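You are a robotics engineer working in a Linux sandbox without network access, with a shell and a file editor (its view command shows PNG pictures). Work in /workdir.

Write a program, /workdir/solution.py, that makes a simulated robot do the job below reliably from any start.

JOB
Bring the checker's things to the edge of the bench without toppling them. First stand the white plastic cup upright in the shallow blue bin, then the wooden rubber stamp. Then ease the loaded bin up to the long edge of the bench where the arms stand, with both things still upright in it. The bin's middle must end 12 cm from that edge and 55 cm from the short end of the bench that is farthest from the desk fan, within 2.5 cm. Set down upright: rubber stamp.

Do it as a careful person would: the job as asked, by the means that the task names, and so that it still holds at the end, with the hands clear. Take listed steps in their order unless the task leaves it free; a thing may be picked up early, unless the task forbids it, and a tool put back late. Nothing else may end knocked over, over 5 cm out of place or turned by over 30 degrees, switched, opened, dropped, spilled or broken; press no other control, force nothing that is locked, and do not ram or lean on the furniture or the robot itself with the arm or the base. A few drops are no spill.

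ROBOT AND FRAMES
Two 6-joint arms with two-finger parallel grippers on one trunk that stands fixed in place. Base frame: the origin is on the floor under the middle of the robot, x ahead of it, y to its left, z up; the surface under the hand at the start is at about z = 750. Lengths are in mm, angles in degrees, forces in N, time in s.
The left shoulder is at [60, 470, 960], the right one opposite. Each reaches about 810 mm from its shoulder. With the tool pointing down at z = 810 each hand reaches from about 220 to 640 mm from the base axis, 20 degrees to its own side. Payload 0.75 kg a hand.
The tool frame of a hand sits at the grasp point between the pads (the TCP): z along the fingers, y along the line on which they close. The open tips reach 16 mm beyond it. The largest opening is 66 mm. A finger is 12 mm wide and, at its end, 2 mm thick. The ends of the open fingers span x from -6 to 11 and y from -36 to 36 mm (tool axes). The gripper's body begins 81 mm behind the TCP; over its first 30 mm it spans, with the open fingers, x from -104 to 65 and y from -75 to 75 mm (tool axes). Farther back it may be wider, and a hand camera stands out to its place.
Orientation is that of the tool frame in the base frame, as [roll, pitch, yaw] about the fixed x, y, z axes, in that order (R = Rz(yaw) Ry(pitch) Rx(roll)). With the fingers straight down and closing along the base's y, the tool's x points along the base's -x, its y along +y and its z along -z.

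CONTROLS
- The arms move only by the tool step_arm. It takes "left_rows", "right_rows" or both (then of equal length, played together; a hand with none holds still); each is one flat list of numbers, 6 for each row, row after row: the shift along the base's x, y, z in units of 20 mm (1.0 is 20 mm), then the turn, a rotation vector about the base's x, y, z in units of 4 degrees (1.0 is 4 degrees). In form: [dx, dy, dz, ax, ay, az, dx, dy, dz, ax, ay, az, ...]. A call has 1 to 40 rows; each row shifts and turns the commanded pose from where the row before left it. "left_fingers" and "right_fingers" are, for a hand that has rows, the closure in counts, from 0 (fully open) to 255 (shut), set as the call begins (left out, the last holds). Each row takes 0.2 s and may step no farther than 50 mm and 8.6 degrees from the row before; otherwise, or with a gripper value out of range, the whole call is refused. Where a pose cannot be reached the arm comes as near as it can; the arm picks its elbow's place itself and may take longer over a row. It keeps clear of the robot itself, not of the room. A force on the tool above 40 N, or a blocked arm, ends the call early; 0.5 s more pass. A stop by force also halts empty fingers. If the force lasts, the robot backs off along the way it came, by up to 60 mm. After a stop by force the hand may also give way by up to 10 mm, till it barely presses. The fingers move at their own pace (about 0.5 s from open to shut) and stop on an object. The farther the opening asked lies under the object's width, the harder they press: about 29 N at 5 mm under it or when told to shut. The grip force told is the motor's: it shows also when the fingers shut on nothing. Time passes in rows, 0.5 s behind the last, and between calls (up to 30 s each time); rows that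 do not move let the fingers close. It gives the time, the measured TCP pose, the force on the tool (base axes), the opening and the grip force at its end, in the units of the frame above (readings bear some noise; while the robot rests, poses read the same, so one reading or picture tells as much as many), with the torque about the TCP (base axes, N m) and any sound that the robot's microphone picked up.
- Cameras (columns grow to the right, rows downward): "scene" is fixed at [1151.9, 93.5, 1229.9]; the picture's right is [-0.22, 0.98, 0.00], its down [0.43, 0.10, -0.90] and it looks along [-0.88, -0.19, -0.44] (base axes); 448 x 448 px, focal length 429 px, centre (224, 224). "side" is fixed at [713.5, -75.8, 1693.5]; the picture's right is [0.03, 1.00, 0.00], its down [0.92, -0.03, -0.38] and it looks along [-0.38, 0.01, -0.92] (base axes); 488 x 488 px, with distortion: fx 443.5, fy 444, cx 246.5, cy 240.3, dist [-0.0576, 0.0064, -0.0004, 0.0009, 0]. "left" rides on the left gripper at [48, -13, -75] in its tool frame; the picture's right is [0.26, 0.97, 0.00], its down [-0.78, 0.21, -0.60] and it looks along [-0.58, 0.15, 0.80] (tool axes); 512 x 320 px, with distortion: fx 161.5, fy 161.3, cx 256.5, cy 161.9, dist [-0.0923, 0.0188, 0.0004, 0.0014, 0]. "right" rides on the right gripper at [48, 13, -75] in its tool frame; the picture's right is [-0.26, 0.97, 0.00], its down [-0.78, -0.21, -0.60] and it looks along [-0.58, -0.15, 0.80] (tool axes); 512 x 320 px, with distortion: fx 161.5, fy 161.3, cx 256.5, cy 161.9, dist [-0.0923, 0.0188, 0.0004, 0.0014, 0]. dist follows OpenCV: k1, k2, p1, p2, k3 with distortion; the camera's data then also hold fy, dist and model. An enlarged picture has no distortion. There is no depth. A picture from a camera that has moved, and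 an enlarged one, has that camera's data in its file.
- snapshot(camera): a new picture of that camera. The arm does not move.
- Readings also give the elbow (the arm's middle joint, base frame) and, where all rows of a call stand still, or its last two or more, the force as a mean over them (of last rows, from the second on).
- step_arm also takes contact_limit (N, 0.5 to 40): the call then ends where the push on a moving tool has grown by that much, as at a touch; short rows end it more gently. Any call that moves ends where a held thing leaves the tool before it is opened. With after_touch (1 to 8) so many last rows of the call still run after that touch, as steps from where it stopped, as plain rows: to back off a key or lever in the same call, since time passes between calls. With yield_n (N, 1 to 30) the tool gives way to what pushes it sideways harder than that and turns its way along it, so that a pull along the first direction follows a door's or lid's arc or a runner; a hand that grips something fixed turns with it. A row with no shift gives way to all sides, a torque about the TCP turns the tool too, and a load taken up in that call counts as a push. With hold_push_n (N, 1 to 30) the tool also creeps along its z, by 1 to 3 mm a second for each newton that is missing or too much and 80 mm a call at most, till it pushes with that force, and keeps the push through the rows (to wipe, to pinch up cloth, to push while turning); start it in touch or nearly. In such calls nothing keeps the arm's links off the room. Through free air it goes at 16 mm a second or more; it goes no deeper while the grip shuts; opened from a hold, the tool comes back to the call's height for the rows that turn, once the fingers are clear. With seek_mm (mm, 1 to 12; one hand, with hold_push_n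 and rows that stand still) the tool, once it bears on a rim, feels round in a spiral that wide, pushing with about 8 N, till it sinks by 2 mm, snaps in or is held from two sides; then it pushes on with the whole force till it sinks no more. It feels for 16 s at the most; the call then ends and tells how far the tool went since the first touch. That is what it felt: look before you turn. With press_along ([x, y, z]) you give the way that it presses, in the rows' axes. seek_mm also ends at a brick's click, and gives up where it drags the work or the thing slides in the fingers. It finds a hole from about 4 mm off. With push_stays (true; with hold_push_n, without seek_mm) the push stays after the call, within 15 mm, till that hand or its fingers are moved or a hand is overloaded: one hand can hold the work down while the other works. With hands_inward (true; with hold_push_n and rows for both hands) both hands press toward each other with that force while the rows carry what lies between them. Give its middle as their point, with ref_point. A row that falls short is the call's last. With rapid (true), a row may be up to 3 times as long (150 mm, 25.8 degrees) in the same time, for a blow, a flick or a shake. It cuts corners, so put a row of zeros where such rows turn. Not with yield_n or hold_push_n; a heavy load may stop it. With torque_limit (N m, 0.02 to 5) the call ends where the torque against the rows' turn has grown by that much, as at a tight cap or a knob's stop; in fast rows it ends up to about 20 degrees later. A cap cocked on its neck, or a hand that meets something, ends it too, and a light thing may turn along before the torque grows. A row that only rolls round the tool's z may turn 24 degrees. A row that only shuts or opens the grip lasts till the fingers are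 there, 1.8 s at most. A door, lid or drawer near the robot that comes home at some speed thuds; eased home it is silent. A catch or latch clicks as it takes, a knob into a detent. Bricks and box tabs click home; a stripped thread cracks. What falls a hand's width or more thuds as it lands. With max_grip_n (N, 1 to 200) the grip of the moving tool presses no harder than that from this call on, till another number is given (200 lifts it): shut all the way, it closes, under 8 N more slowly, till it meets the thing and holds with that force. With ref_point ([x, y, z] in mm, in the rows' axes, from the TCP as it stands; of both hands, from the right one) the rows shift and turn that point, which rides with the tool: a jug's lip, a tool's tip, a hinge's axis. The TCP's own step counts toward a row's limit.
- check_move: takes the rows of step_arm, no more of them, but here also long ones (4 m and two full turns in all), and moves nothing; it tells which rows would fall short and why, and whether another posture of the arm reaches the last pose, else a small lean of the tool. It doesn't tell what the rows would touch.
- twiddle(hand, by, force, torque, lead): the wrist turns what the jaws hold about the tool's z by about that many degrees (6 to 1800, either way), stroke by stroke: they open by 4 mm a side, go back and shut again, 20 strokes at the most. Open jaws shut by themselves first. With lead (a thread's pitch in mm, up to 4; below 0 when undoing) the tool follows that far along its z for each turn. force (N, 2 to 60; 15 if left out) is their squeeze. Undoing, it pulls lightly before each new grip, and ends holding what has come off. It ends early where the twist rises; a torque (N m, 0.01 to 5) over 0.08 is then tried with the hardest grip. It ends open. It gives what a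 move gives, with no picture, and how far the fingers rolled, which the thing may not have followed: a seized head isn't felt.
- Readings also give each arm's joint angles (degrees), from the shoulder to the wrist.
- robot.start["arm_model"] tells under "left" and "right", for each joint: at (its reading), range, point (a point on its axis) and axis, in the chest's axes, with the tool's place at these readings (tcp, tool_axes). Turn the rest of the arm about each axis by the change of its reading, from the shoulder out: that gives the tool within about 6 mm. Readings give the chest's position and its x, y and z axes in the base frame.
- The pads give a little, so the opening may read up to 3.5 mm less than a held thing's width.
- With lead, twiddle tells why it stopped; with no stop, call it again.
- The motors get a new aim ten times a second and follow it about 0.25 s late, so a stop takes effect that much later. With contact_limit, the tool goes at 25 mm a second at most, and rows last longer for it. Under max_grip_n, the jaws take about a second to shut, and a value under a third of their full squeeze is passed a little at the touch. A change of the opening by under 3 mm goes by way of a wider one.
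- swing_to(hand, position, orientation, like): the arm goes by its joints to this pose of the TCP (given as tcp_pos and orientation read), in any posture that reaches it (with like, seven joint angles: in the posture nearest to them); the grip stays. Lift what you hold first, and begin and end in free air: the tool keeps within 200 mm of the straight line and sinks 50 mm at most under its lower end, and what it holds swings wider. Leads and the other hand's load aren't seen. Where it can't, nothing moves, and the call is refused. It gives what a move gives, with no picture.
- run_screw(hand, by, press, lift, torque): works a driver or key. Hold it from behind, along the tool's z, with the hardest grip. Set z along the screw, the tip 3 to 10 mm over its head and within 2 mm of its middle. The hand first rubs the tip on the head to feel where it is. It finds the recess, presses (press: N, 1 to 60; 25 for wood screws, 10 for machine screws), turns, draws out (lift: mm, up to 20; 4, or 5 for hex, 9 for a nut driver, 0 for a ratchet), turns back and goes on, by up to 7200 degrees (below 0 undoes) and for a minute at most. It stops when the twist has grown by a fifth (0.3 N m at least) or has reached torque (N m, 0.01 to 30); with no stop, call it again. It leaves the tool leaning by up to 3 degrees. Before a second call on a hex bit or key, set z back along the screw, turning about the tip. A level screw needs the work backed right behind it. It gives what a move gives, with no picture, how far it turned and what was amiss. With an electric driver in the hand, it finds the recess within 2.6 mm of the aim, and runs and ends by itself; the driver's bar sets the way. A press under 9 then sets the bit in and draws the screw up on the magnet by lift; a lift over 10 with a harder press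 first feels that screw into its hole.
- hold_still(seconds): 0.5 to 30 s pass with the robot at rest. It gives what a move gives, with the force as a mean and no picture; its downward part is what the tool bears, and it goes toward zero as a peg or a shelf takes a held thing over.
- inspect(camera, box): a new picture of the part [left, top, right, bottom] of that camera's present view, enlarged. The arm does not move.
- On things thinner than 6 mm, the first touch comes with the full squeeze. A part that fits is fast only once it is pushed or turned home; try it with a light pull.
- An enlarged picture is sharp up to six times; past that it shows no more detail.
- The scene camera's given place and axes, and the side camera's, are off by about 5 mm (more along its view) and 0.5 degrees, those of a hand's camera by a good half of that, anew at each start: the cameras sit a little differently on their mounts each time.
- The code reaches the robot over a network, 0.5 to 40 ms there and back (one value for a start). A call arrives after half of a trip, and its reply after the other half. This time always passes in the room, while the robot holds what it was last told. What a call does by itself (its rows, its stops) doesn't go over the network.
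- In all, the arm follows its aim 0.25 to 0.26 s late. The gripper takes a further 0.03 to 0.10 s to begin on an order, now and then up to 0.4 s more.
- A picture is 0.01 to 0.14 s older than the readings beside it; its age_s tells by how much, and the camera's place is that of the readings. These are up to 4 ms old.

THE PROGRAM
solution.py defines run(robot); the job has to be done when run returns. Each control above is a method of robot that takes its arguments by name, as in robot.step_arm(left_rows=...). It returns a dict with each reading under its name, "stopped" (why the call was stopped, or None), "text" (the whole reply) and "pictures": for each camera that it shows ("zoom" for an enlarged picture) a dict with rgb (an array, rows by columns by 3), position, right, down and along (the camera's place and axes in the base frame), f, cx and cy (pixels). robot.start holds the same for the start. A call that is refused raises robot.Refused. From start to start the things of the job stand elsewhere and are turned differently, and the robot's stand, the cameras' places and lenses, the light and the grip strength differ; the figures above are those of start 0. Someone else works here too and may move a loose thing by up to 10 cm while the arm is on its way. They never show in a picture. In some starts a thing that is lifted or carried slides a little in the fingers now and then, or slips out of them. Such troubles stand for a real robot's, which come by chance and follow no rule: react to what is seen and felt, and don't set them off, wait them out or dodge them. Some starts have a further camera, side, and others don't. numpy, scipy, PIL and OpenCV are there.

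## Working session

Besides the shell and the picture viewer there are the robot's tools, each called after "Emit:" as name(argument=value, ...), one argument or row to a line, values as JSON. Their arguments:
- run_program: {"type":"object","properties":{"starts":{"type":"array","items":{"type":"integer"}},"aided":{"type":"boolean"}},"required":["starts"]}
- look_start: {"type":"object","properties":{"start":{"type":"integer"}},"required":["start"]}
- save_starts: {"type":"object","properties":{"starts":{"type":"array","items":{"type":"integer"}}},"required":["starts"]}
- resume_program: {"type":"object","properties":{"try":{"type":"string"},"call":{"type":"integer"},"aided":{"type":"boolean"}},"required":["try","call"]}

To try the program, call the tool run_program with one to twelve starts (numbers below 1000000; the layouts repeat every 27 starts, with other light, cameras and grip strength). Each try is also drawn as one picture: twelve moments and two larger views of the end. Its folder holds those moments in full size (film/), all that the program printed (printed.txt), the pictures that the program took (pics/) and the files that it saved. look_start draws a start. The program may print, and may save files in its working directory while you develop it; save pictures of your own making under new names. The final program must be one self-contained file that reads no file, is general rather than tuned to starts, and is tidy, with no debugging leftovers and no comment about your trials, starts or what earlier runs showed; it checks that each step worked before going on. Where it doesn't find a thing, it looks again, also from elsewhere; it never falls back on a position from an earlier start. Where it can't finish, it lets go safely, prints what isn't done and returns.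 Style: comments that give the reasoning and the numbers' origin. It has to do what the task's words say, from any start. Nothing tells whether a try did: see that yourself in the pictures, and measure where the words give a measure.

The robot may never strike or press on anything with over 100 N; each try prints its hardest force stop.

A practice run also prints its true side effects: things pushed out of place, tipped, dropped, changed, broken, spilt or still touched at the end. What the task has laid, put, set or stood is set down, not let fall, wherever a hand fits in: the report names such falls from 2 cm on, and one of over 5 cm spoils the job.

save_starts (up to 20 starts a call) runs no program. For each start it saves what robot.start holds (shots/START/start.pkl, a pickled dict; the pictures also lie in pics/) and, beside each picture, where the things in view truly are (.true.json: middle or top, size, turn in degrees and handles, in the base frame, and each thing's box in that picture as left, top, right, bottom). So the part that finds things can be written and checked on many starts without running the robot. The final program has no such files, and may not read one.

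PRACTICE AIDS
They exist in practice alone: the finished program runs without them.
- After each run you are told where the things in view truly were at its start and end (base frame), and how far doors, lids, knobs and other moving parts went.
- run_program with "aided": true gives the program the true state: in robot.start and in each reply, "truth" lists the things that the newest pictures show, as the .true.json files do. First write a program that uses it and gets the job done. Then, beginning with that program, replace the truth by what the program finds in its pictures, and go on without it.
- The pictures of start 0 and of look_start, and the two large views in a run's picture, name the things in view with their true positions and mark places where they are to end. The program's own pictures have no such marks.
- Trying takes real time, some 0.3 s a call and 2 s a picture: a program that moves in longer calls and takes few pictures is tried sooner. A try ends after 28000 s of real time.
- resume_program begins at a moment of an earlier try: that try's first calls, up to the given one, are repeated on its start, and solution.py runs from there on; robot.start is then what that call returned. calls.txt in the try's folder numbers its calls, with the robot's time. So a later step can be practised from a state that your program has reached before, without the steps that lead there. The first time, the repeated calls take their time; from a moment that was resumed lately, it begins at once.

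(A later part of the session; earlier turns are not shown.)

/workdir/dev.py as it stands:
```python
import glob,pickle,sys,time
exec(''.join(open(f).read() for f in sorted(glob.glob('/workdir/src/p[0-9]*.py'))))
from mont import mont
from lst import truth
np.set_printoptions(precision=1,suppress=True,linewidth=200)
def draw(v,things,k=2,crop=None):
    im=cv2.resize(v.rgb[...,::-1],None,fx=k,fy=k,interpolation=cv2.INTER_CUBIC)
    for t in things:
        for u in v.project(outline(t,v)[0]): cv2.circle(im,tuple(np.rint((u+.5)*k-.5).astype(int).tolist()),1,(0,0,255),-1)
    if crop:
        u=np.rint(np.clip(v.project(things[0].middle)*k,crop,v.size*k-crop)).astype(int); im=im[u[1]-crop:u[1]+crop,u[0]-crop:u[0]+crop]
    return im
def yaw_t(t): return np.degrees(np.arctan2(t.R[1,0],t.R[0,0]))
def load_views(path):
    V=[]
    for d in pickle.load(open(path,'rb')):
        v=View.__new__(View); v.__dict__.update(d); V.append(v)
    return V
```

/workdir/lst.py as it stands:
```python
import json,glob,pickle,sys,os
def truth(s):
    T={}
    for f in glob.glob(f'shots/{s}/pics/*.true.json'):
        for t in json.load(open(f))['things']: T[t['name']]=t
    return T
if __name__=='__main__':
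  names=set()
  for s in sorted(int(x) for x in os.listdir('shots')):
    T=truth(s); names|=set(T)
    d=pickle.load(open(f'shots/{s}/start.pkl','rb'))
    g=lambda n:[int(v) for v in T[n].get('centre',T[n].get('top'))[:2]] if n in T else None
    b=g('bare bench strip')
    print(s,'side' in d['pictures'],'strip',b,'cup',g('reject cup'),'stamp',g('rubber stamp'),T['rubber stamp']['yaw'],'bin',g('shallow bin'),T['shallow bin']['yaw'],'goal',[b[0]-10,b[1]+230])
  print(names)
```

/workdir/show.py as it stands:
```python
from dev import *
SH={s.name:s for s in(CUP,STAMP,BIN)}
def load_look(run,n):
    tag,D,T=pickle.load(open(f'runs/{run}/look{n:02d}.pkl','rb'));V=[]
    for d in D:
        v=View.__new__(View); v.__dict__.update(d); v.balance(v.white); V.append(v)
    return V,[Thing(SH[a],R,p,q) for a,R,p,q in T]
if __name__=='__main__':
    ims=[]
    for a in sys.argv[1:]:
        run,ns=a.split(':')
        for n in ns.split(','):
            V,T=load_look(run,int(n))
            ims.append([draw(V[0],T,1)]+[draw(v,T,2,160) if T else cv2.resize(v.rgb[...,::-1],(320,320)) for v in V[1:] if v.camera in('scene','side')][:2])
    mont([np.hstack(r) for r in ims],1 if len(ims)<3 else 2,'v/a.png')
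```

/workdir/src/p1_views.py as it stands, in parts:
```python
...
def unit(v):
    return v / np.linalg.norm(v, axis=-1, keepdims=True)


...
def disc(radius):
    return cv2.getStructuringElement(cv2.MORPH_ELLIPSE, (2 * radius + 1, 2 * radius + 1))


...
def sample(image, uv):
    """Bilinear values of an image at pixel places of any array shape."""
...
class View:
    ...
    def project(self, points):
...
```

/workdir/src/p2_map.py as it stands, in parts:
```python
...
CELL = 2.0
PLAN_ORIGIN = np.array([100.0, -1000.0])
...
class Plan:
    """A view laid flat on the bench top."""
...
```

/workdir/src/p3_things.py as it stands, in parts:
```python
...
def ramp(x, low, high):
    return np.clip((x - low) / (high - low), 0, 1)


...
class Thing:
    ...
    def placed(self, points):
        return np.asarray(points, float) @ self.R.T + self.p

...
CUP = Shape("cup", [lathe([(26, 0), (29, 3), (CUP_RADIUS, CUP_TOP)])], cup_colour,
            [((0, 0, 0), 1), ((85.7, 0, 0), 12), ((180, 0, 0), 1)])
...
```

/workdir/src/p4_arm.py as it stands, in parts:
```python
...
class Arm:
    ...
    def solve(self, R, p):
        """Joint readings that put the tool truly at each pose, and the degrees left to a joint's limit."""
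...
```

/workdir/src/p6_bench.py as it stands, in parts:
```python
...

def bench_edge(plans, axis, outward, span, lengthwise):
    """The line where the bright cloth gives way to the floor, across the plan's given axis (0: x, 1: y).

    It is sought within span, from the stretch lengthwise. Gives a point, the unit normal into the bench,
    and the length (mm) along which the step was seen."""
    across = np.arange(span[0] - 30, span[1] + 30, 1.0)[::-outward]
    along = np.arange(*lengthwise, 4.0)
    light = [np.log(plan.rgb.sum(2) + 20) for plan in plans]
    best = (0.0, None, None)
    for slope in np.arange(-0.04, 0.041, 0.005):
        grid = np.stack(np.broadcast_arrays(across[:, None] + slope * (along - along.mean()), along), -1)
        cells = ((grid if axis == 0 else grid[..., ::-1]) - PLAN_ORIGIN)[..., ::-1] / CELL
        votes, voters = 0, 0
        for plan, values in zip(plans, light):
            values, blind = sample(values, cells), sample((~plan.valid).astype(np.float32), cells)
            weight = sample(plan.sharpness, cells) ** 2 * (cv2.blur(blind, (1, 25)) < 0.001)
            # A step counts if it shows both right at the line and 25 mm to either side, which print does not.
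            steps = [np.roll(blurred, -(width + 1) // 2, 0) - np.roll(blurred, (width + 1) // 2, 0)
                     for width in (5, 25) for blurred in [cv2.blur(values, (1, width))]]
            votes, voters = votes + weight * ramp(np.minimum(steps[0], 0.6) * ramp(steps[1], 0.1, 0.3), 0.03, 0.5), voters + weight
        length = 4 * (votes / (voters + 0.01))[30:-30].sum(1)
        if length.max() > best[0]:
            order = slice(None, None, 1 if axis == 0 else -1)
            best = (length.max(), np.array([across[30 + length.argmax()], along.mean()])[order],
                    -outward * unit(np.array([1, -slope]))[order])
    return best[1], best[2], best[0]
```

```bash
cd /workdir && grep -h "goal\|fan" runs/009_*/log.txt; ls runs; python3 lst.py; grep -v " move \| reg " runs/009_start7/log.txt
```

```text
  77 fan [12.6 84.4]
  78 goal [360.6  70.6] 958.11 289.43
  77 fan [11.2 85. ]
  78 goal [361.  75.] 1007.31 224.17
  77 fan [36.2 82.9]
  79 goal [316.1 226. ] 352.72 280.44
  78 fan [22.3 87.5]
  80 goal [360. 125.] 958.24 284.44
  72 fan [10.  78.2]
  73 goal [361.6  75.6] 1065.49 257.28
  78 fan [21.8 84.7]
  79 goal [413.  123.6] 940.66 211.35
  79 fan [ 0.  83.3]
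  80 goal [359.9 -25. ] 881.33 287.48
  65 fan [17.7 91.9]
  66 goal [290.6  75. ] 691.64 231.15
  65 fan [24.9 87.7]
  66 goal [356.4 125.5] 965.72 310.49
  74 fan [18.2 91.1]
  76 goal [357.4 123.5] 793.89 245.64
002_start1
004_start0
005_start0
005_start15
005_start19
005_start6
006_start12
006_start14
006_start2
006_start21
006_start4
006_start5
008_start0
008_start10
008_start13
008_start6
009_start11
009_start12
009_start14
009_start2
009_start3
009_start4
009_start5
009_start7
009_start8
009_start9
0 True strip [370, -100] cup [475, -343] stamp [398, 232] 142.0 bin [555, -13] 180.0 goal [360, 130]
1 True strip [370, -150] cup [426, -432] stamp [359, 212] 106.0 bin [567, -171] 180.0 goal [360, 80]
2 True strip [370, -100] cup [477, -367] stamp [337, 293] 65.0 bin [545, -66] -180.0 goal [360, 130]
3 True strip [370, -150] cup [299, -192] stamp [340, 204] 15.0 bin [578, -143] -180.0 goal [360, 80]
4 True strip [420, -100] cup [328, -334] stamp [493, 209] -69.0 bin [617, -82] -180.0 goal [410, 130]
5 True strip [370, -250] cup [330, -339] stamp [357, 139] 91.0 bin [653, -225] 180.0 goal [360, -20]
6 True strip [370, -50] cup [295, -202] stamp [306, 191] -140.0 bin [534, 8] 180.0 goal [360, 180]
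7 True strip [320, -150] cup [348, -407] stamp [346, 29] -156.0 bin [583, -116] 180.0 goal [310, 80]
8 True strip [370, -100] cup [294, -189] stamp [359, 264] 83.0 bin [611, -108] 180.0 goal [360, 130]
9 True strip [370, -100] cup [395, -250] stamp [340, 151] -151.0 bin [599, -51] 180.0 goal [360, 130]
10 True strip [370, -50] cup [296, -191] stamp [366, 191] 119.0 bin [509, -31] -180.0 goal [360, 180]
11 True strip [370, -150] cup [415, -338] stamp [384, 29] -65.0 bin [547, -68] -180.0 goal [360, 80]
12 True strip [370, -150] cup [304, -231] stamp [457, 76] 169.0 bin [633, -166] 180.0 goal [360, 80]
13 True strip [320, -50] cup [405, -208] stamp [416, 374] 44.0 bin [554, 32] 180.0 goal [310, 180]
14 True strip [320, 0] cup [321, -305] stamp [367, 360] -47.0 bin [556, 31] 180.0 goal [310, 230]
15 True strip [320, -100] cup [330, -405] stamp [315, 99] -61.0 bin [553, -59] 180.0 goal [310, 130]
16 True strip [370, -100] cup [418, -372] stamp [325, 134] -135.0 bin [509, -134] 180.0 goal [360, 130]
17 True strip [370, -50] cup [344, -289] stamp [423, 199] -140.0 bin [548, -28] 180.0 goal [360, 180]
18 True strip [370, -50] cup [401, -282] stamp [385, 185] -77.0 bin [535, -21] 180.0 goal [360, 180]
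19 True strip [370, -150] cup [304, -274] stamp [433, 211] 43.0 bin [550, -155] -180.0 goal [360, 80]
20 True strip [370, -150] cup [298, -392] stamp [439, 181] 116.0 bin [625, -111] -180.0 goal [360, 80]
21 True strip [320, -100] cup [417, -233] stamp [223, 208] 151.0 bin [558, 27] -180.0 goal [310, 130]
22 True strip [320, -100] cup [410, -389] stamp [365, 352] -91.0 bin [586, -159] 180.0 goal [310, 130]
23 True strip [370, -100] cup [394, -361] stamp [331, 272] 2.0 bin [576, -167] 180.0 goal [360, 130]
24 True strip [370, -50] cup [314, -113] stamp [339, 169] 75.0 bin [572, -1] -180.0 goal [360, 180]
25 True strip [320, -150] cup [298, -228] stamp [347, 258] -142.0 bin [532, -27] 180.0 goal [310, 80]
26 True strip [370, -100] cup [335, -234] stamp [357, 78] -110.0 bin [552, -180] 180.0 goal [360, 130]
27 True strip [370, -100] cup [475, -343] stamp [398, 232] 142.0 bin [555, -13] 180.0 goal [360, 130]
28 True strip [370, -150] cup [426, -432] stamp [359, 212] 106.0 bin [567, -171] 180.0 goal [360, 80]
29 True strip [370, -100] cup [477, -367] stamp [337, 293] 65.0 bin [545, -66] 180.0 goal [360, 130]
30 True strip [370, -150] cup [299, -192] stamp [340, 204] 15.0 bin [578, -143] 180.0 goal [360, 80]
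31 True strip [420, -100] cup [328, -334] stamp [493, 209] -69.0 bin [617, -82] 180.0 goal [410, 130]
32 True strip [370, -250] cup [330, -339] stamp [357, 139] 91.0 bin [653, -225] 180.0 goal [360, -20]
33 True strip [370, -50] cup [295, -202] stamp [306, 191] -140.0 bin [534, 8] -180.0 goal [360, 180]
34 True strip [320, -150] cup [348, -407] stamp [346, 29] -156.0 bin [583, -116] 180.0 goal [310, 80]
35 True strip [370, -100] cup [294, -189] stamp [359, 264] 83.0 bin [611, -108] 180.0 goal [360, 130]
36 True strip [370, -100] cup [395, -250] stamp [340, 151] -151.0 bin [599, -51] 180.0 goal [360, 130]
37 True strip [370, -50] cup [296, -191] stamp [366, 191] 119.0 bin [509, -31] -180.0 goal [360, 180]
38 True strip [370, -150] cup [415, -338] stamp [384, 29] -65.0 bin [547, -68] -180.0 goal [360, 80]
39 True strip [370, -150] cup [304, -231] stamp [457, 76] 169.0 bin [633, -166] 180.0 goal [360, 80]
{'flask lid', 'bare bench strip', 'sponge', 'batch card', 'tyre bag', 'shallow blue bin', 'vacuum flask', 'fresh glue bottle', 'dial', 'plain toy head', 'reject cup', 'nozzle cap', 'bench scale', 'bench scale tare button', 'plastic flower', 'shallow bin', 'rubber stamp', 'ink pad', 'clockwork timer'}
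  39 look 1 all bin [ 581.2 -114.5  750. ] tilt 0.0 yaw 0.1 q 0.66; cup [ 345.9 -406.   750. ] tilt 0.0 yaw 4.9 q 0.83; stamp [342.9  29.6 750. ] tilt 0.0 yaw 23.8 q 0.79;
  65 fan [17.7 91.9]
  66 goal [290.6  75. ] 691.64 231.15
  66 way cup 0.39 right [ 348.8 -440.5  838. ] 4.89 10.88
  74 look 2 look_at cup [ 345.8 -405.8  750. ] tilt 0.0 yaw 7.4 q 0.76;
  80 look 3 look_at cup [ 345.9 -406.2  750. ] tilt 0.0 yaw 7.1 q 0.75;
  82 grip 2.7 32.2 [-1.1  1.4  0.6]
  86 look 4 in_hand cup [ 334.6 -405.6  762.7] tilt 1.3 yaw 8.6 q 0.77;
  86 held [15.6 26.3 89.5] [ 1.1  0.5 -0.2] [-0.3 -0.9 -1.2] 2.7
  97 look 5 look_at bin [ 579.9 -116.   750. ] tilt 0.0 yaw 0.0 q 0.59;
 100 look 6 in_hand cup [ 540.  -182.5  852.9] tilt 1.1 yaw 4.3 q 0.91;
 100 held [16.2 25.8 89.3] [ 0.5 -0.6 -0.3] [ 0.1 -0.4 -0.8] 2.7
 107 look 7 in_hand cup [ 540.9 -179.9  772. ] tilt 1.1 yaw 4.5 q 0.95;
 107 held [15.9 25.7 89.2] [-0.2 -0.1 -0.1] [-0.1 -0.1 -0.2] 2.7
 119 look 8 look_at cup [ 541.6 -181.3  754. ] tilt 0.0 yaw 2.5 q 0.95;
 119 way stamp 3.05 right [344.4  31.6 807.7] 53.79 30.0
 127 look 9 look_at stamp [343.8  30.5 750. ] tilt 0.0 yaw 22.6 q 0.71;
 202 look 10 look_at stamp [343.6  31.1 750. ] tilt 0.0 yaw 24.5 q 0.81;
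 209 grip 28.4 33.2 [-1.1 -1.1 -1.9]
 216 look 11 in_hand stamp [341.1  30.5 772.4] tilt 0.5 yaw 25.4 q 0.74;
 216 held [27.6 -0.2 47.5] [-0.7 -0.  -0.6] [-0.3 -0.6 -0.5] 28.4
 228 look 12 look_at bin [ 580.3 -115.   750. ] tilt 0.0 yaw 0.3 q 0.66;
 231 look 13 in_hand stamp [541.7 -50.2 852.5] tilt 0.9 yaw -13.6 q 0.59;
 231 held [27.4 -0.  48.5] [-0.2  0.2  1.1] [-0.3  0.9 -0.4] 28.4
 238 look 14 in_hand stamp [540.7 -49.3 772.3] tilt 1.0 yaw -13.0 q 0.61;
 238 held [27.5  0.1 50.4] [0.1 0.2 1.8] [-0.3 -0.5 -0.5] 28.4
 248 look 15 look_at stamp [538.6 -51.5 754. ] tilt 0.0 yaw -11.1 q 0.69;
 248 slide 0.61 right [ 482.3 -115.5  816. ] [-288.8   -1.4   -0. ] 90.28 10.0
 257 look 16 look_at bin [ 580.  -115.5  750. ] tilt 0.0 yaw 0.2 q 0.68;
 267 look 17 look_at bin [ 580.3 -115.3  750. ] tilt 0.0 yaw 0.2 q 0.67;
 268 grip 12.5 33.0 [-0.4 -0.6 -1.3]
 294 look 18 look_at bin [ 294.2 -116.7  750. ] tilt 0.0 yaw -0.2 q 0.47;
 305 look 19 all bin [ 294.5 -116.8  750. ] tilt 0.0 yaw -0.4 q 0.51; cup [ 265.7 -185.1  754. ] tilt 0.0 yaw 7.4 q 0.90; stamp [254.4 -54.5 754. ] tilt 0.0 yaw 165.2 q 0.50;
 305 slide 0.49 left [295.5  27.7 816. ] [ -3.9 191.8   0. ] -0.41 0.0
 316 look 20 look_at bin [ 294.4 -117.4  750. ] tilt 0.0 yaw -0.3 q 0.58;
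 322 look 21 look_at bin [ 294.4 -117.4  750. ] tilt 0.0 yaw -0.5 q 0.55;
 323 grip 12.4 33.1 [ 2.3 -0.1 -0.8]
 339 look 22 look_at
 339 TROUBLE the bin is not to be seen
 343 look 23 trouble
```

```bash
cd /workdir && grep -v " move \| reg " runs/009_start12/log.txt; ls runs/009_start12; tail -5 runs/009_start12/calls.txt; cat runs/009_start12/printed.txt; grep -v " move \| reg " runs/009_start9/log.txt | head -60
```

```text
  51 look 1 all bin [ 635.7 -166.7  750. ] tilt 0.0 yaw 0.1 q 0.68; cup [ 305.  -232.8  750. ] tilt 0.0 yaw 3.8 q 0.68; stamp [458.3  74.8 750. ] tilt 0.0 yaw -9.7 q 0.80;
  77 fan [11.2 85. ]
  78 goal [361.  75.] 1007.31 224.17
  78 way cup 0.77 right [ 324.2 -261.6  838. ] 33.78 10.88
  89 look 2 look_at cup [ 305.7 -231.3  750. ] tilt 0.0 yaw 7.1 q 0.60;
 100 look 3 look_at cup [557.1 212.6 850. ] tilt 180.0 yaw 0.3 q 0.50;
 104 TROUBLE no hand can bring the cup to the bin
 108 look 4 trouble
 123 look 5 all bin [ 635.  -166.4  750. ] tilt 0.0 yaw 0.2 q 0.62; cup [ 735.8 -327.4  778.7] tilt 85.7 yaw 51.5 q 0.57; stamp [458.3  74.9 750. ] tilt 0.0 yaw -9.9 q 0.80;
 123 TROUBLE no hand can bring the cup to the bin
 127 look 6 trouble
 139 look 7 all bin [ 635.  -166.5  750. ] tilt 0.0 yaw 0.2 q 0.64; cup [ 736.1 -325.7  778.7] tilt 85.7 yaw 50.4 q 0.56; stamp [458.2  74.9 750. ] tilt 0.0 yaw -10.0 q 0.80;
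 139 TROUBLE no hand can bring the cup to the bin
 142 look 8 trouble
 153 look 9 all bin [ 635.  -166.5  750. ] tilt 0.0 yaw 0.2 q 0.63; cup [ 737.9 -321.9  778.7] tilt 85.7 yaw 46.8 q 0.55; stamp [458.2  75.  750. ] tilt 0.0 yaw -10.0 q 0.78;
 153 TROUBLE no hand can bring the cup to the bin
 157 look 10 trouble
 168 look 11 all bin [ 635.  -166.5  750. ] tilt 0.0 yaw 0.2 q 0.63; cup [ 738.3 -320.9  778.7] tilt 85.7 yaw 45.6 q 0.56; stamp [458.3  74.9 750. ] tilt 0.0 yaw -9.8 q 0.80;
 168 TROUBLE no hand can bring the cup to the bin
calls.txt
film
film.png
log.txt
look01.pkl
look02.pkl
look03.pkl
look04.pkl
look05.pkl
look06.pkl
look07.pkl
look08.pkl
look09.pkl
look10.pkl
look11.pkl
pics
printed.txt
solution.py
88 108.3 s snapshot
89 108.5 s snapshot
90 108.7 s snapshot
91 108.9 s snapshot
92 109.2 s snapshot
no hand can bring the cup to the bin
no hand can bring the cup to the bin
no hand can bring the cup to the bin
no hand can bring the cup to the bin
no hand can bring the cup to the bin
  48 look 1 all bin [599.9 -52.6 750. ] tilt 0.0 yaw -0.0 q 0.63; cup [ 394.4 -253.7  750. ] tilt 0.0 yaw -2.0 q 0.83; stamp [337.3 148.7 750. ] tilt 0.0 yaw 29.0 q 0.77;
  74 fan [18.2 91.1]
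  76 goal [357.4 123.5] 793.89 245.64
  76 way cup 1.25 right [ 370.8 -228.3  838. ] 42.95 20.44
  87 look 2 look_at cup [ 414.8 -346.1  750. ] tilt 0.0 yaw 0.1 q 0.83;
  90 look 3 look_at cup [ 414.8 -346.1  750. ] tilt 0.0 yaw 3.9 q 0.83;
  91 way cup 1.25 right [ 403.6 -313.3  838. ] 18.89 20.44
  98 look 4 look_at cup [ 414.3 -346.1  750. ] tilt 0.0 yaw 1.1 q 0.82;
 105 look 5 look_at cup [ 414.5 -346.3  750. ] tilt 0.0 yaw -0.4 q 0.77;
 107 grip 3.8 23.0 [-1.4 -0.5 -1.1]
 113 look 6 in_hand cup [ 412.2 -345.9  774.7] tilt 0.7 yaw -1.5 q 0.78;
 113 held [ 30.7 -27.4  84. ] [ 2.   0.5 -0.5] [ 0.1 -0.5  1.1] 3.4
 124 look 7 look_at bin [598.3 -53.2 750. ] tilt 0.0 yaw 0.3 q 0.53;
 126 look 8 in_hand cup [ 559.5 -138.   853.8] tilt 1.0 yaw 24.4 q 0.91;
 126 held [ 30.5 -26.3  85. ] [-0.3  1.   1. ] [-0.3 -0.6  0.4] 3.4
 132 look 9 in_hand cup [ 558.7 -140.7  773.2] tilt 0.8 yaw 23.2 q 0.86;
 132 held [ 30.  -25.9  84.4] [-0.5  0.4 -0.7] [ 0.1 -0.6  0.5] 3.4
 145 look 10 look_at cup [ 559.3 -139.3  754. ] tilt 0.0 yaw 27.3 q 0.85;
 146 way stamp 1.2 left [338.4 147.4 807.3] -45.98 20.0
 157 look 11 look_at stamp [338.4 147.4 750. ] tilt 0.0 yaw 29.4 q 0.76;
 164 look 12 look_at stamp [338.6 147.6 750. ] tilt 0.0 yaw 29.3 q 0.78;
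 166 grip 28.3 22.9 [0.4 0.4 0.1]
 244 look 13 in_hand stamp [339.2 148.1 768.1] tilt 3.4 yaw 27.6 q 0.82;
 244 held [21.9 -0.8 58.8] [ 0.6 -0.2  5.5] [ 0.8 -3.8  1.7] 28.3
 255 look 14 look_at bin [600.5 -52.7 750. ] tilt 0.0 yaw -0.7 q 0.54;
 260 look 15 in_hand stamp [328.9 -50.4 849.5] tilt 1.0 yaw 12.5 q 0.83;
 260 held [21.1 -0.7 60.3] [-0.8  0.1  1.5] [ 0.2 -0.7  0.6] 28.3
 268 look 16 in_hand stamp [325.3 -46.1 768.2] tilt 1.2 yaw 11.9 q 0.81;
 268 held [21.6 -0.5 59.7] [ 0.5  0.2 -0.6] [0.1 0.3 0.4] 28.3
 281 look 17 look_at stamp [329.8 -52.4 750. ] tilt 0.0 yaw 14.4 q 0.80;
 281 way stamp 1.2 left [330.6 -53.9 807.3] -60.56 20.0
 287 look 18 look_at stamp [329.7 -52.4 750. ] tilt 0.0 yaw 14.8 q 0.79;
 297 look 19 look_at stamp [330.6 -52.6 750. ] tilt 0.0 yaw 14.5 q 0.79;
 299 grip 28.2 22.3 [-1.4  0.8 -0.2]
 305 look 20 in_hand stamp [329.8 -51.2 769.6] tilt 1.5 yaw 15.1 q 0.75;
 305 held [18.7  0.2 52.9] [-1.2 -0.8 -0.6] [ 0.3 -2.2 -0.3] 28.2
 312 look 21 look_at bin [600.9 -52.  750. ] tilt 0.0 yaw -0.9 q 0.52;
 314 look 22 in_hand stamp [330.8 -53.2 852.5] tilt 2.9 yaw 13.6 q 0.76;
 314 held [16.8 -0.4 53.9] [-2.  -0.6  1. ] [ 0.6 -2.3  1. ] 28.2
 324 look 23 in_hand stamp [325.8 -49.4 771.3] tilt 0.9 yaw 12.3 q 0.79;
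 324 held [17.9 -0.5 52.9] [ 1.1 -0.1 -0.9] [0.4 0.2 1.1] 28.2
 336 look 24 look_at stamp [327.7 -52.5 750. ] tilt 0.0 yaw 15.2 q 0.80;
 336 way stamp 1.2 left [328.6 -53.9 807.3] -59.81 20.0
 341 look 25 look_at stamp [327.6 -52.6 750. ] tilt 0.0 yaw 15.4 q 0.80;
 350 look 26 look_at stamp [328.5 -52.7 750. ] tilt 0.0 yaw 15.4 q 0.76;
 352 grip 27.9 23.1 [-1.5  1.6 -1.8]
 358 look 27 in_hand stamp [327.9 -51.6 771.7] tilt 0.5 yaw 15.4 q 0.76;
 358 held [18.8  0.2 51. ] [ 0.1 -0.5 -1.3] [ 0.3 -0.7  0.1] 27.9
 364 look 28 look_at bin [601.  -51.4 750. ] tilt 0.0 yaw -1.0 q 0.52;
 367 look 29 in_hand stamp [327.9 -52.6 851. ] tilt 2.6 yaw 13.5 q 0.79;
 367 held [16.5 -0.4 52.4] [-2.3 -0.7  1.4] [ 0.9 -2.4  1.6] 27.9
 374 look 30 in_hand stamp [326.4 -47.5 768.4] tilt 0.8 yaw 12.2 q 0.81;
 374 held [17.2 -0.2 51.3] [ 0.7  0.2 -1.1] [ 0.3 -0.1  1.1] 27.9
 387 look 31 look_at stamp [326.9 -50.4 750. ] tilt 0.0 yaw 14.9 q 0.78;
 387 way stamp 1.2 left [327.7 -51.9 807.3] -60.11 20.0
 392 look 32 look_at stamp [326.7 -50.6 750. ] tilt 0.0 yaw 15.1 q 0.80;
 401 look 33 look_at stamp [327.3 -50.8 750. ] tilt 0.0 yaw 14.6 q 0.78;
 404 grip 28.1 22.9 [-0.6 -0.6 -0.6]
 408 look 34 in_hand stamp [328.  -51.5 777.5] tilt 0.7 yaw 14.6 q 0.76;
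 408 held [21.9  0.1 50.6] [ 0.5 -1.  -1.9] [ 0.3  0.3 -0.1] 28.1
```

```bash
cd /workdir && cat > t20.py <<'E'
from show import *
ims=[]
for run in ('009_start7','009_start14'):
    V,T=load_look(run,1)
    P=[Plan(v) for v in V]
    w=[p.valid*p.sharpness**3 for p in P]
    im=sum(p.rgb*x[...,None] for p,x in zip(P,w))/(sum(w)[...,None]+1e-9)
    im=im[:130,150:850,::-1].astype(np.uint8)
    im=cv2.resize(im,None,fx=2,fy=2,interpolation=cv2.INTER_CUBIC)
    cv2.line(im,(0,90),(20,90),(0,0,255),1)
    ims.append(im)
    ims.append(np.hstack([V[0].rgb[...,::-1],V[6].rgb[...,::-1],np.zeros((320,1400-1024,3),np.uint8)]))
cv2.imwrite('v/a.png',np.vstack(ims))
E
python3 t20.py
```

```text
(no output)
```

View /workdir/v/a.png

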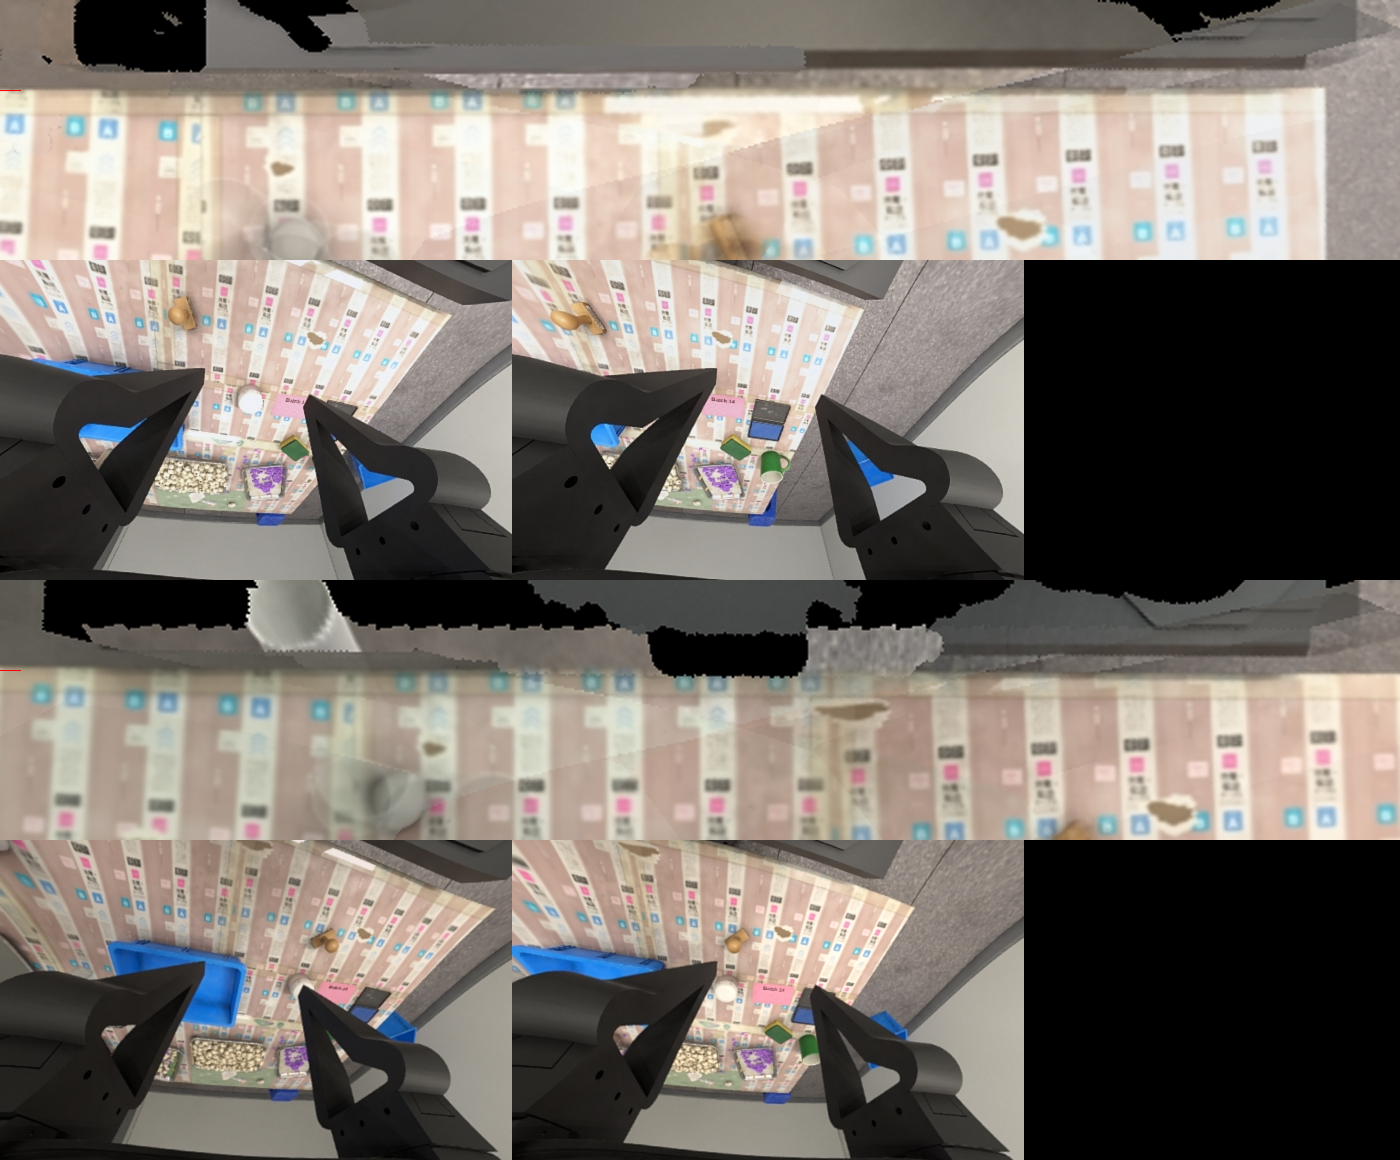

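```bash
cd /workdir && python3 - <<'E'
import re
s=open('src/p6_bench.py').read()
i=s.index('def bench_edge')
s=s[:i]+'''def bench_edge(plans, axis, outward, span, lengthwise):
    """The line where the bright cloth gives way to the floor, across the plan's given axis (0: x, 1: y).

    It is sought within span, along the stretch lengthwise. Gives a point, the unit normal into the bench,
    and the length (mm) along which the step was seen."""
    # Rows run from outside the bench to inside it, 1 mm apart, with 80 to spare at both ends for the means below.
    across = np.arange(span[0] - 80, span[1] + 80, 1.0)[::-outward]
    along = np.arange(*lengthwise, 4.0)
    light = [np.log(plan.rgb.sum(2, dtype=np.float32) + 20) for plan in plans]

    def mean(values, first, last):
        return np.roll(cv2.blur(values, (1, abs(last - first) + 1)), -(first + last) // 2, 0)

    best = (0.0, None, None)
    for slope in np.arange(-0.04, 0.041, 0.005):
        grid = np.stack(np.broadcast_arrays(across[:, None] + slope * (along - along.mean()), along), -1)
        cells = ((grid if axis == 0 else grid[..., ::-1]) - PLAN_ORIGIN)[..., ::-1] / CELL
        votes, voters = 0, 0
        for plan, values in zip(plans, light):
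            values, blind = sample(values, cells), sample((~plan.valid).astype(np.float32), cells)
            weight = sample(plan.sharpness, cells) ** 2 * (mean(blind, -3, 25) < 0.001)
            # The floor is a third darker than the cloth. Unlike print, the step shows both right at the line and
            # over 25 mm; unlike the border of something dark on the floor, nothing brighter comes farther in.
            inner = mean(values, 1, 25)
            step = (ramp(mean(values, 1, 5) - mean(values, -5, -1), 0.03, 0.45) * ramp(inner - mean(values, -25, -1), 0.1, 0.3)
                    * ramp(mean(values, 25, 75) - inner, 0.25, 0.1))
            votes, voters = votes + weight * step, voters + weight
        length = 4 * (votes / (voters + 0.01))[80:-80].sum(1)
        if length.max() > best[0]:
            order = slice(None, None, 1 if axis == 0 else -1)
            best = (length.max(), np.array([across[80 + length.argmax()], along.mean()])[order],
                    -outward * unit(np.array([1, -slope]))[order])
    return best[1], best[2], best[0]
'''
open('src/p6_bench.py','w').write(s)
E
cat > t21.py <<'E'
from show import *
import os
def surveys():
    for d in sorted(glob.glob('runs/0*_start*')):
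        s=int(d.split('start')[1])
        if os.path.exists(d+'/look01.pkl'): yield d,s,load_look(d[5:],1)[0]
if __name__=='__main__':
  for d,s,V in surveys():
    b=truth(s%27)['bare bench strip']; sx,sy=b.get('centre',b.get('top'))[:2]
    P=[Plan(v) for v in V]; t=time.time()
    e,n,l=bench_edge(P,0,-1,(140,450),(-600,600))
    e2,n2,l2=bench_edge(P,1,1,(350,950),(e[0]+10,e[0]+410))
    o=bench_edge(P,0,-1,(140,e[0]-10),(-600,600))[2],bench_edge(P,0,-1,(e[0]+10,450),(-600,600))[2],bench_edge(P,1,1,(350,e2[1]-10),(e[0]+10,e[0]+410))[2],bench_edge(P,1,1,(e2[1]+10,950),(e[0]+10,e[0]+410))[2]
    g=np.linalg.solve([n,n2],[n@e+120,n2@e2+550])
    print(d,sx,'err',g-[sx-10,sy+230],'len %.0f %.0f'%(l,l2),'others',np.array(o),'t %.1f'%(time.time()-t))
E
python3 t21.py
```

```text
runs/008_start0 370.0 err [ 0.4 -6.5] len 920 317 others [279.5 252.4 121.4  56.4] t 3.8
runs/008_start10 370.0 err [ 4.9 -6. ] len 995 321 others [612.2 269.1 115.9  47.4] t 3.8
runs/008_start13 320.0 err [11. -7.] len 308 353 others [201.9 244.4 125.5  50. ] t 4.1
runs/008_start6 370.0 err [ 1. -4.] len 983 308 others [312.6 261.3 115.5  44.5] t 3.9
runs/009_start11 370.0 err [ 0.6 -9.4] len 1056 316 others [242.  273.8 119.3  58.8] t 3.8
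runs/009_start12 370.0 err [ 1. -5.] len 1044 251 others [310.4 277.5 121.8  50.6] t 4.9
runs/009_start14 320.0 err [ 7. -4.] len 326 308 others [221.5 234.2 123.1  45.2] t 3.8
runs/009_start2 370.0 err [-1. -5.] len 974 315 others [250.9 299.6 117.   44.4] t 3.9
runs/009_start3 370.0 err [ 2.6 -4.4] len 1080 288 others [282.9 278.2 124.3  55.9] t 3.8
runs/009_start4 420.0 err [ 3.  -6.4] len 986 234 others [415.2 247.4 106.6  46.2] t 3.7
runs/009_start5 370.0 err [-0.1 -5. ] len 917 304 others [254.9 258.5  38.8  42.3] t 3.8
runs/009_start7 320.0 err [ 4.6 -5. ] len 559 269 others [238.1 231.3 130.4  47. ] t 4.1
runs/009_start8 370.0 err [-3.6 -4.5] len 1030 335 others [542.1 280.3 118.9  60.7] t 4.0
runs/009_start9 370.0 err [-1.6 -6.5] len 875 276 others [247.4 240.9 121.1  53.6] t 4.4
```

```bash
cd /workdir && cat > t20.py <<'E'
from show import *
ims=[]
V,T=load_look(sys.argv[1],1)
for v in V:
    p=Plan(v)
    im=p.rgb[10:70,200:800,::-1].astype(np.uint8).copy(); im[~p.valid[10:70,200:800]]//=2; im[~p.valid[10:70,200:800],2]+=60
    im=cv2.resize(im,None,fx=2,fy=2,interpolation=cv2.INTER_CUBIC)
    for u in range(0,1200,100): cv2.line(im,(u,70),(u+8,70),(0,255,0),1)
    cv2.putText(im,v.camera+str(v.C.round()),(0,15),0,.5,(0,255,255)); ims.append(im)
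cv2.imwrite('v/a.png',np.vstack(ims))
E
python3 t20.py 008_start13
```

```text
(no output)
```

View /workdir/v/a.png

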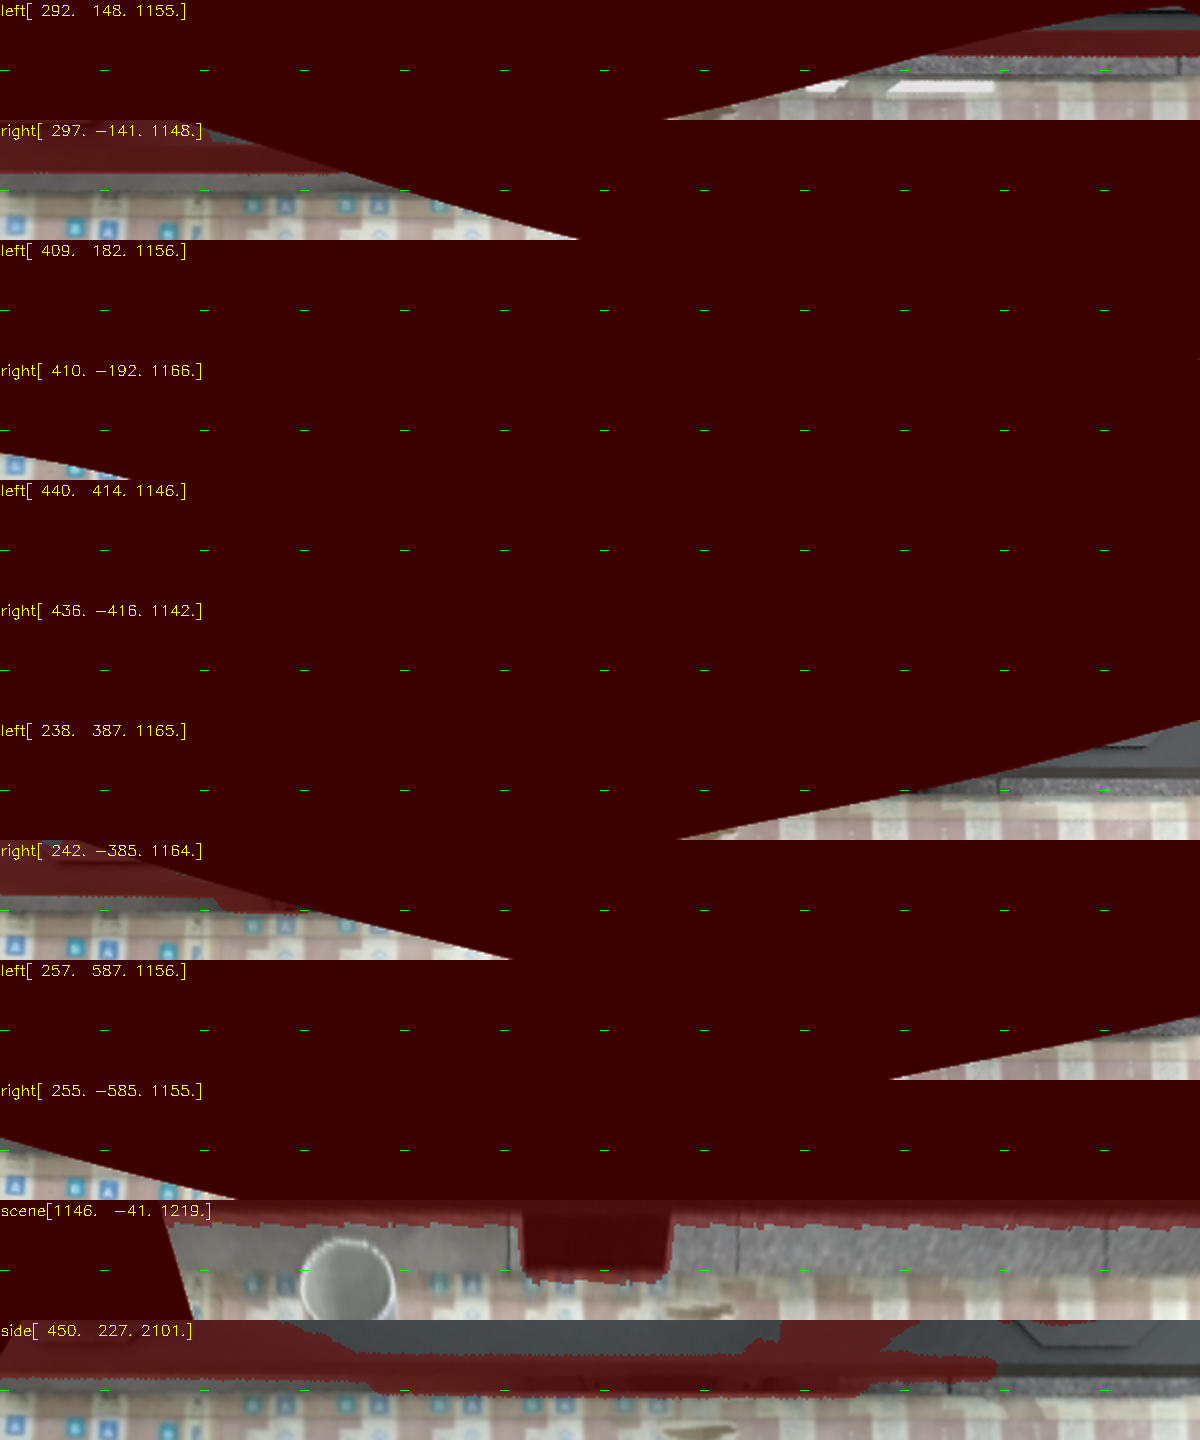

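```bash
cd /workdir && cat > t22.py <<'E'
from t21 import *
for d,s,V in surveys():
    T=load_look(d[5:],1)[1]; cup=T[1]; out=[]
    for cam in('left','right','scene','side'):
        px=[]
        for v in V:
            if v.camera!=cam: continue
            m=np.zeros(v.clear.shape,np.uint8); cv2.fillConvexPoly(m,cv2.convexHull(v.project(cup.placed(CUP.points)).astype(np.int32)),1)
            m=(cv2.erode(m,disc(2))>0)&v.clear&(v.rgb.max(2)<250)
            px.append(np.c_[v.tints[0][m],v.tints[1][m],v.tints[2][m]])
        if px:
            px=np.concatenate(px); out.append('%s %4d %s'%(cam,len(px),np.median(px,0)*100 if len(px) else ''))
    print(d[5:],'q %.2f'%cup.quality,*out)
E
python3 t22.py; python3 show.py 009_start7:22,19 009_start9:21 009_start12:3
```

```text
008_start0 q 0.83 left 2179 [-0.3 -2.3 87.1] right 4718 [ 0.   1.1 82.4] scene 1586 [ 0.7 -1.3 69.7] side 1172 [-0.1  1.2 72. ]
008_start10 q 0.84 left 2575 [-1.  -1.3 92.5] right 5796 [-1.2  0.1 79.1] scene 2298 [-0.5  0.7 70.5] side 1162 [-1.5 -0.4 77.2]
008_start13 q 0.85 left 3064 [-0.6 -1.1 88.1] right 7167 [-0.8  0.1 80.1] scene 1981 [ 0.  -5.  60.2] side  895 [-1.  -0.9 78. ]
008_start6 q 0.86 left  574 [ 1.1 -5.1 82.3] right 6495 [-0.4  0.8 73.3] scene 3710 [ 3.6 -1.7 60.7] side  901 [-0.7 -0.2 71.6]
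009_start11 q 0.85 left 2342 [-0.2 -3.4 88.8] right 6612 [-0.9 -0.4 77.4] scene 4524 [ 2.2  0.1 64.1] side 1868 [-0.4 -0.2 63.3]
009_start12 q 0.68 left   26 [ 1.6 -3.  81.5] right 5899 [-0.1  1.9 79. ] scene 1968 [ 4.9  4.2 85.4] side 1129 [-0.2  1.9 65.9]
009_start14 q 0.84 left   50 [ 1.4 -2.4 74.8] right 6501 [-0.2  1.  80. ] scene 1282 [ 0.8 -1.7 66.4] side  746 [-0.8 -0.3 88.4]
009_start2 q 0.82 left 1128 [ 0.4 -4.3 79.2] right 3652 [-0.4 -0.6 78.6] scene 2177 [ 4.2  1.9 60.5] side  659 [-1.5 -2.2 80.9]
009_start3 q 0.84 left 2622 [-0.8 -0.8 95.2] right 4260 [-1.9 -0.4 78.1] scene  809 [ 0.3 -3.  69.4] side 1009 [-2.  -0.8 90.4]
009_start4 q 0.81 left  299 [-0.1 -2.  87.6] right 6440 [ 0.  -0.2 82.3] scene 2528 [-1.2 -0.4 73.1] side  772 [-0.5  0.5 63.6]
009_start5 q 0.81 left    0  right 6671 [-0.8 -0.2 80.9] scene 2382 [ 2.3  0.2 59.9] side  678 [-0.7 -0.3 69.8]
009_start7 q 0.83 left    0  right 6812 [ 0.5  1.4 86.8] scene 3453 [ 1.4  0.9 69.5] side  944 [ 0.1  1.7 63.1]
009_start8 q 0.81 left  904 [ 1.3 -2.7 87.2] right 4962 [-0.9  0.4 76.1] scene 1588 [ 0.2  1.  69.6] side  590 [-1.7 -1.2 80.3]
009_start9 q 0.83 left 3058 [-0.1  0.4 89.9] right 6423 [ 0.1  0.7 80.8] scene 4098 [ 2.8  1.2 63.3] side  967 [ 0.1  0.5 65. ]
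```

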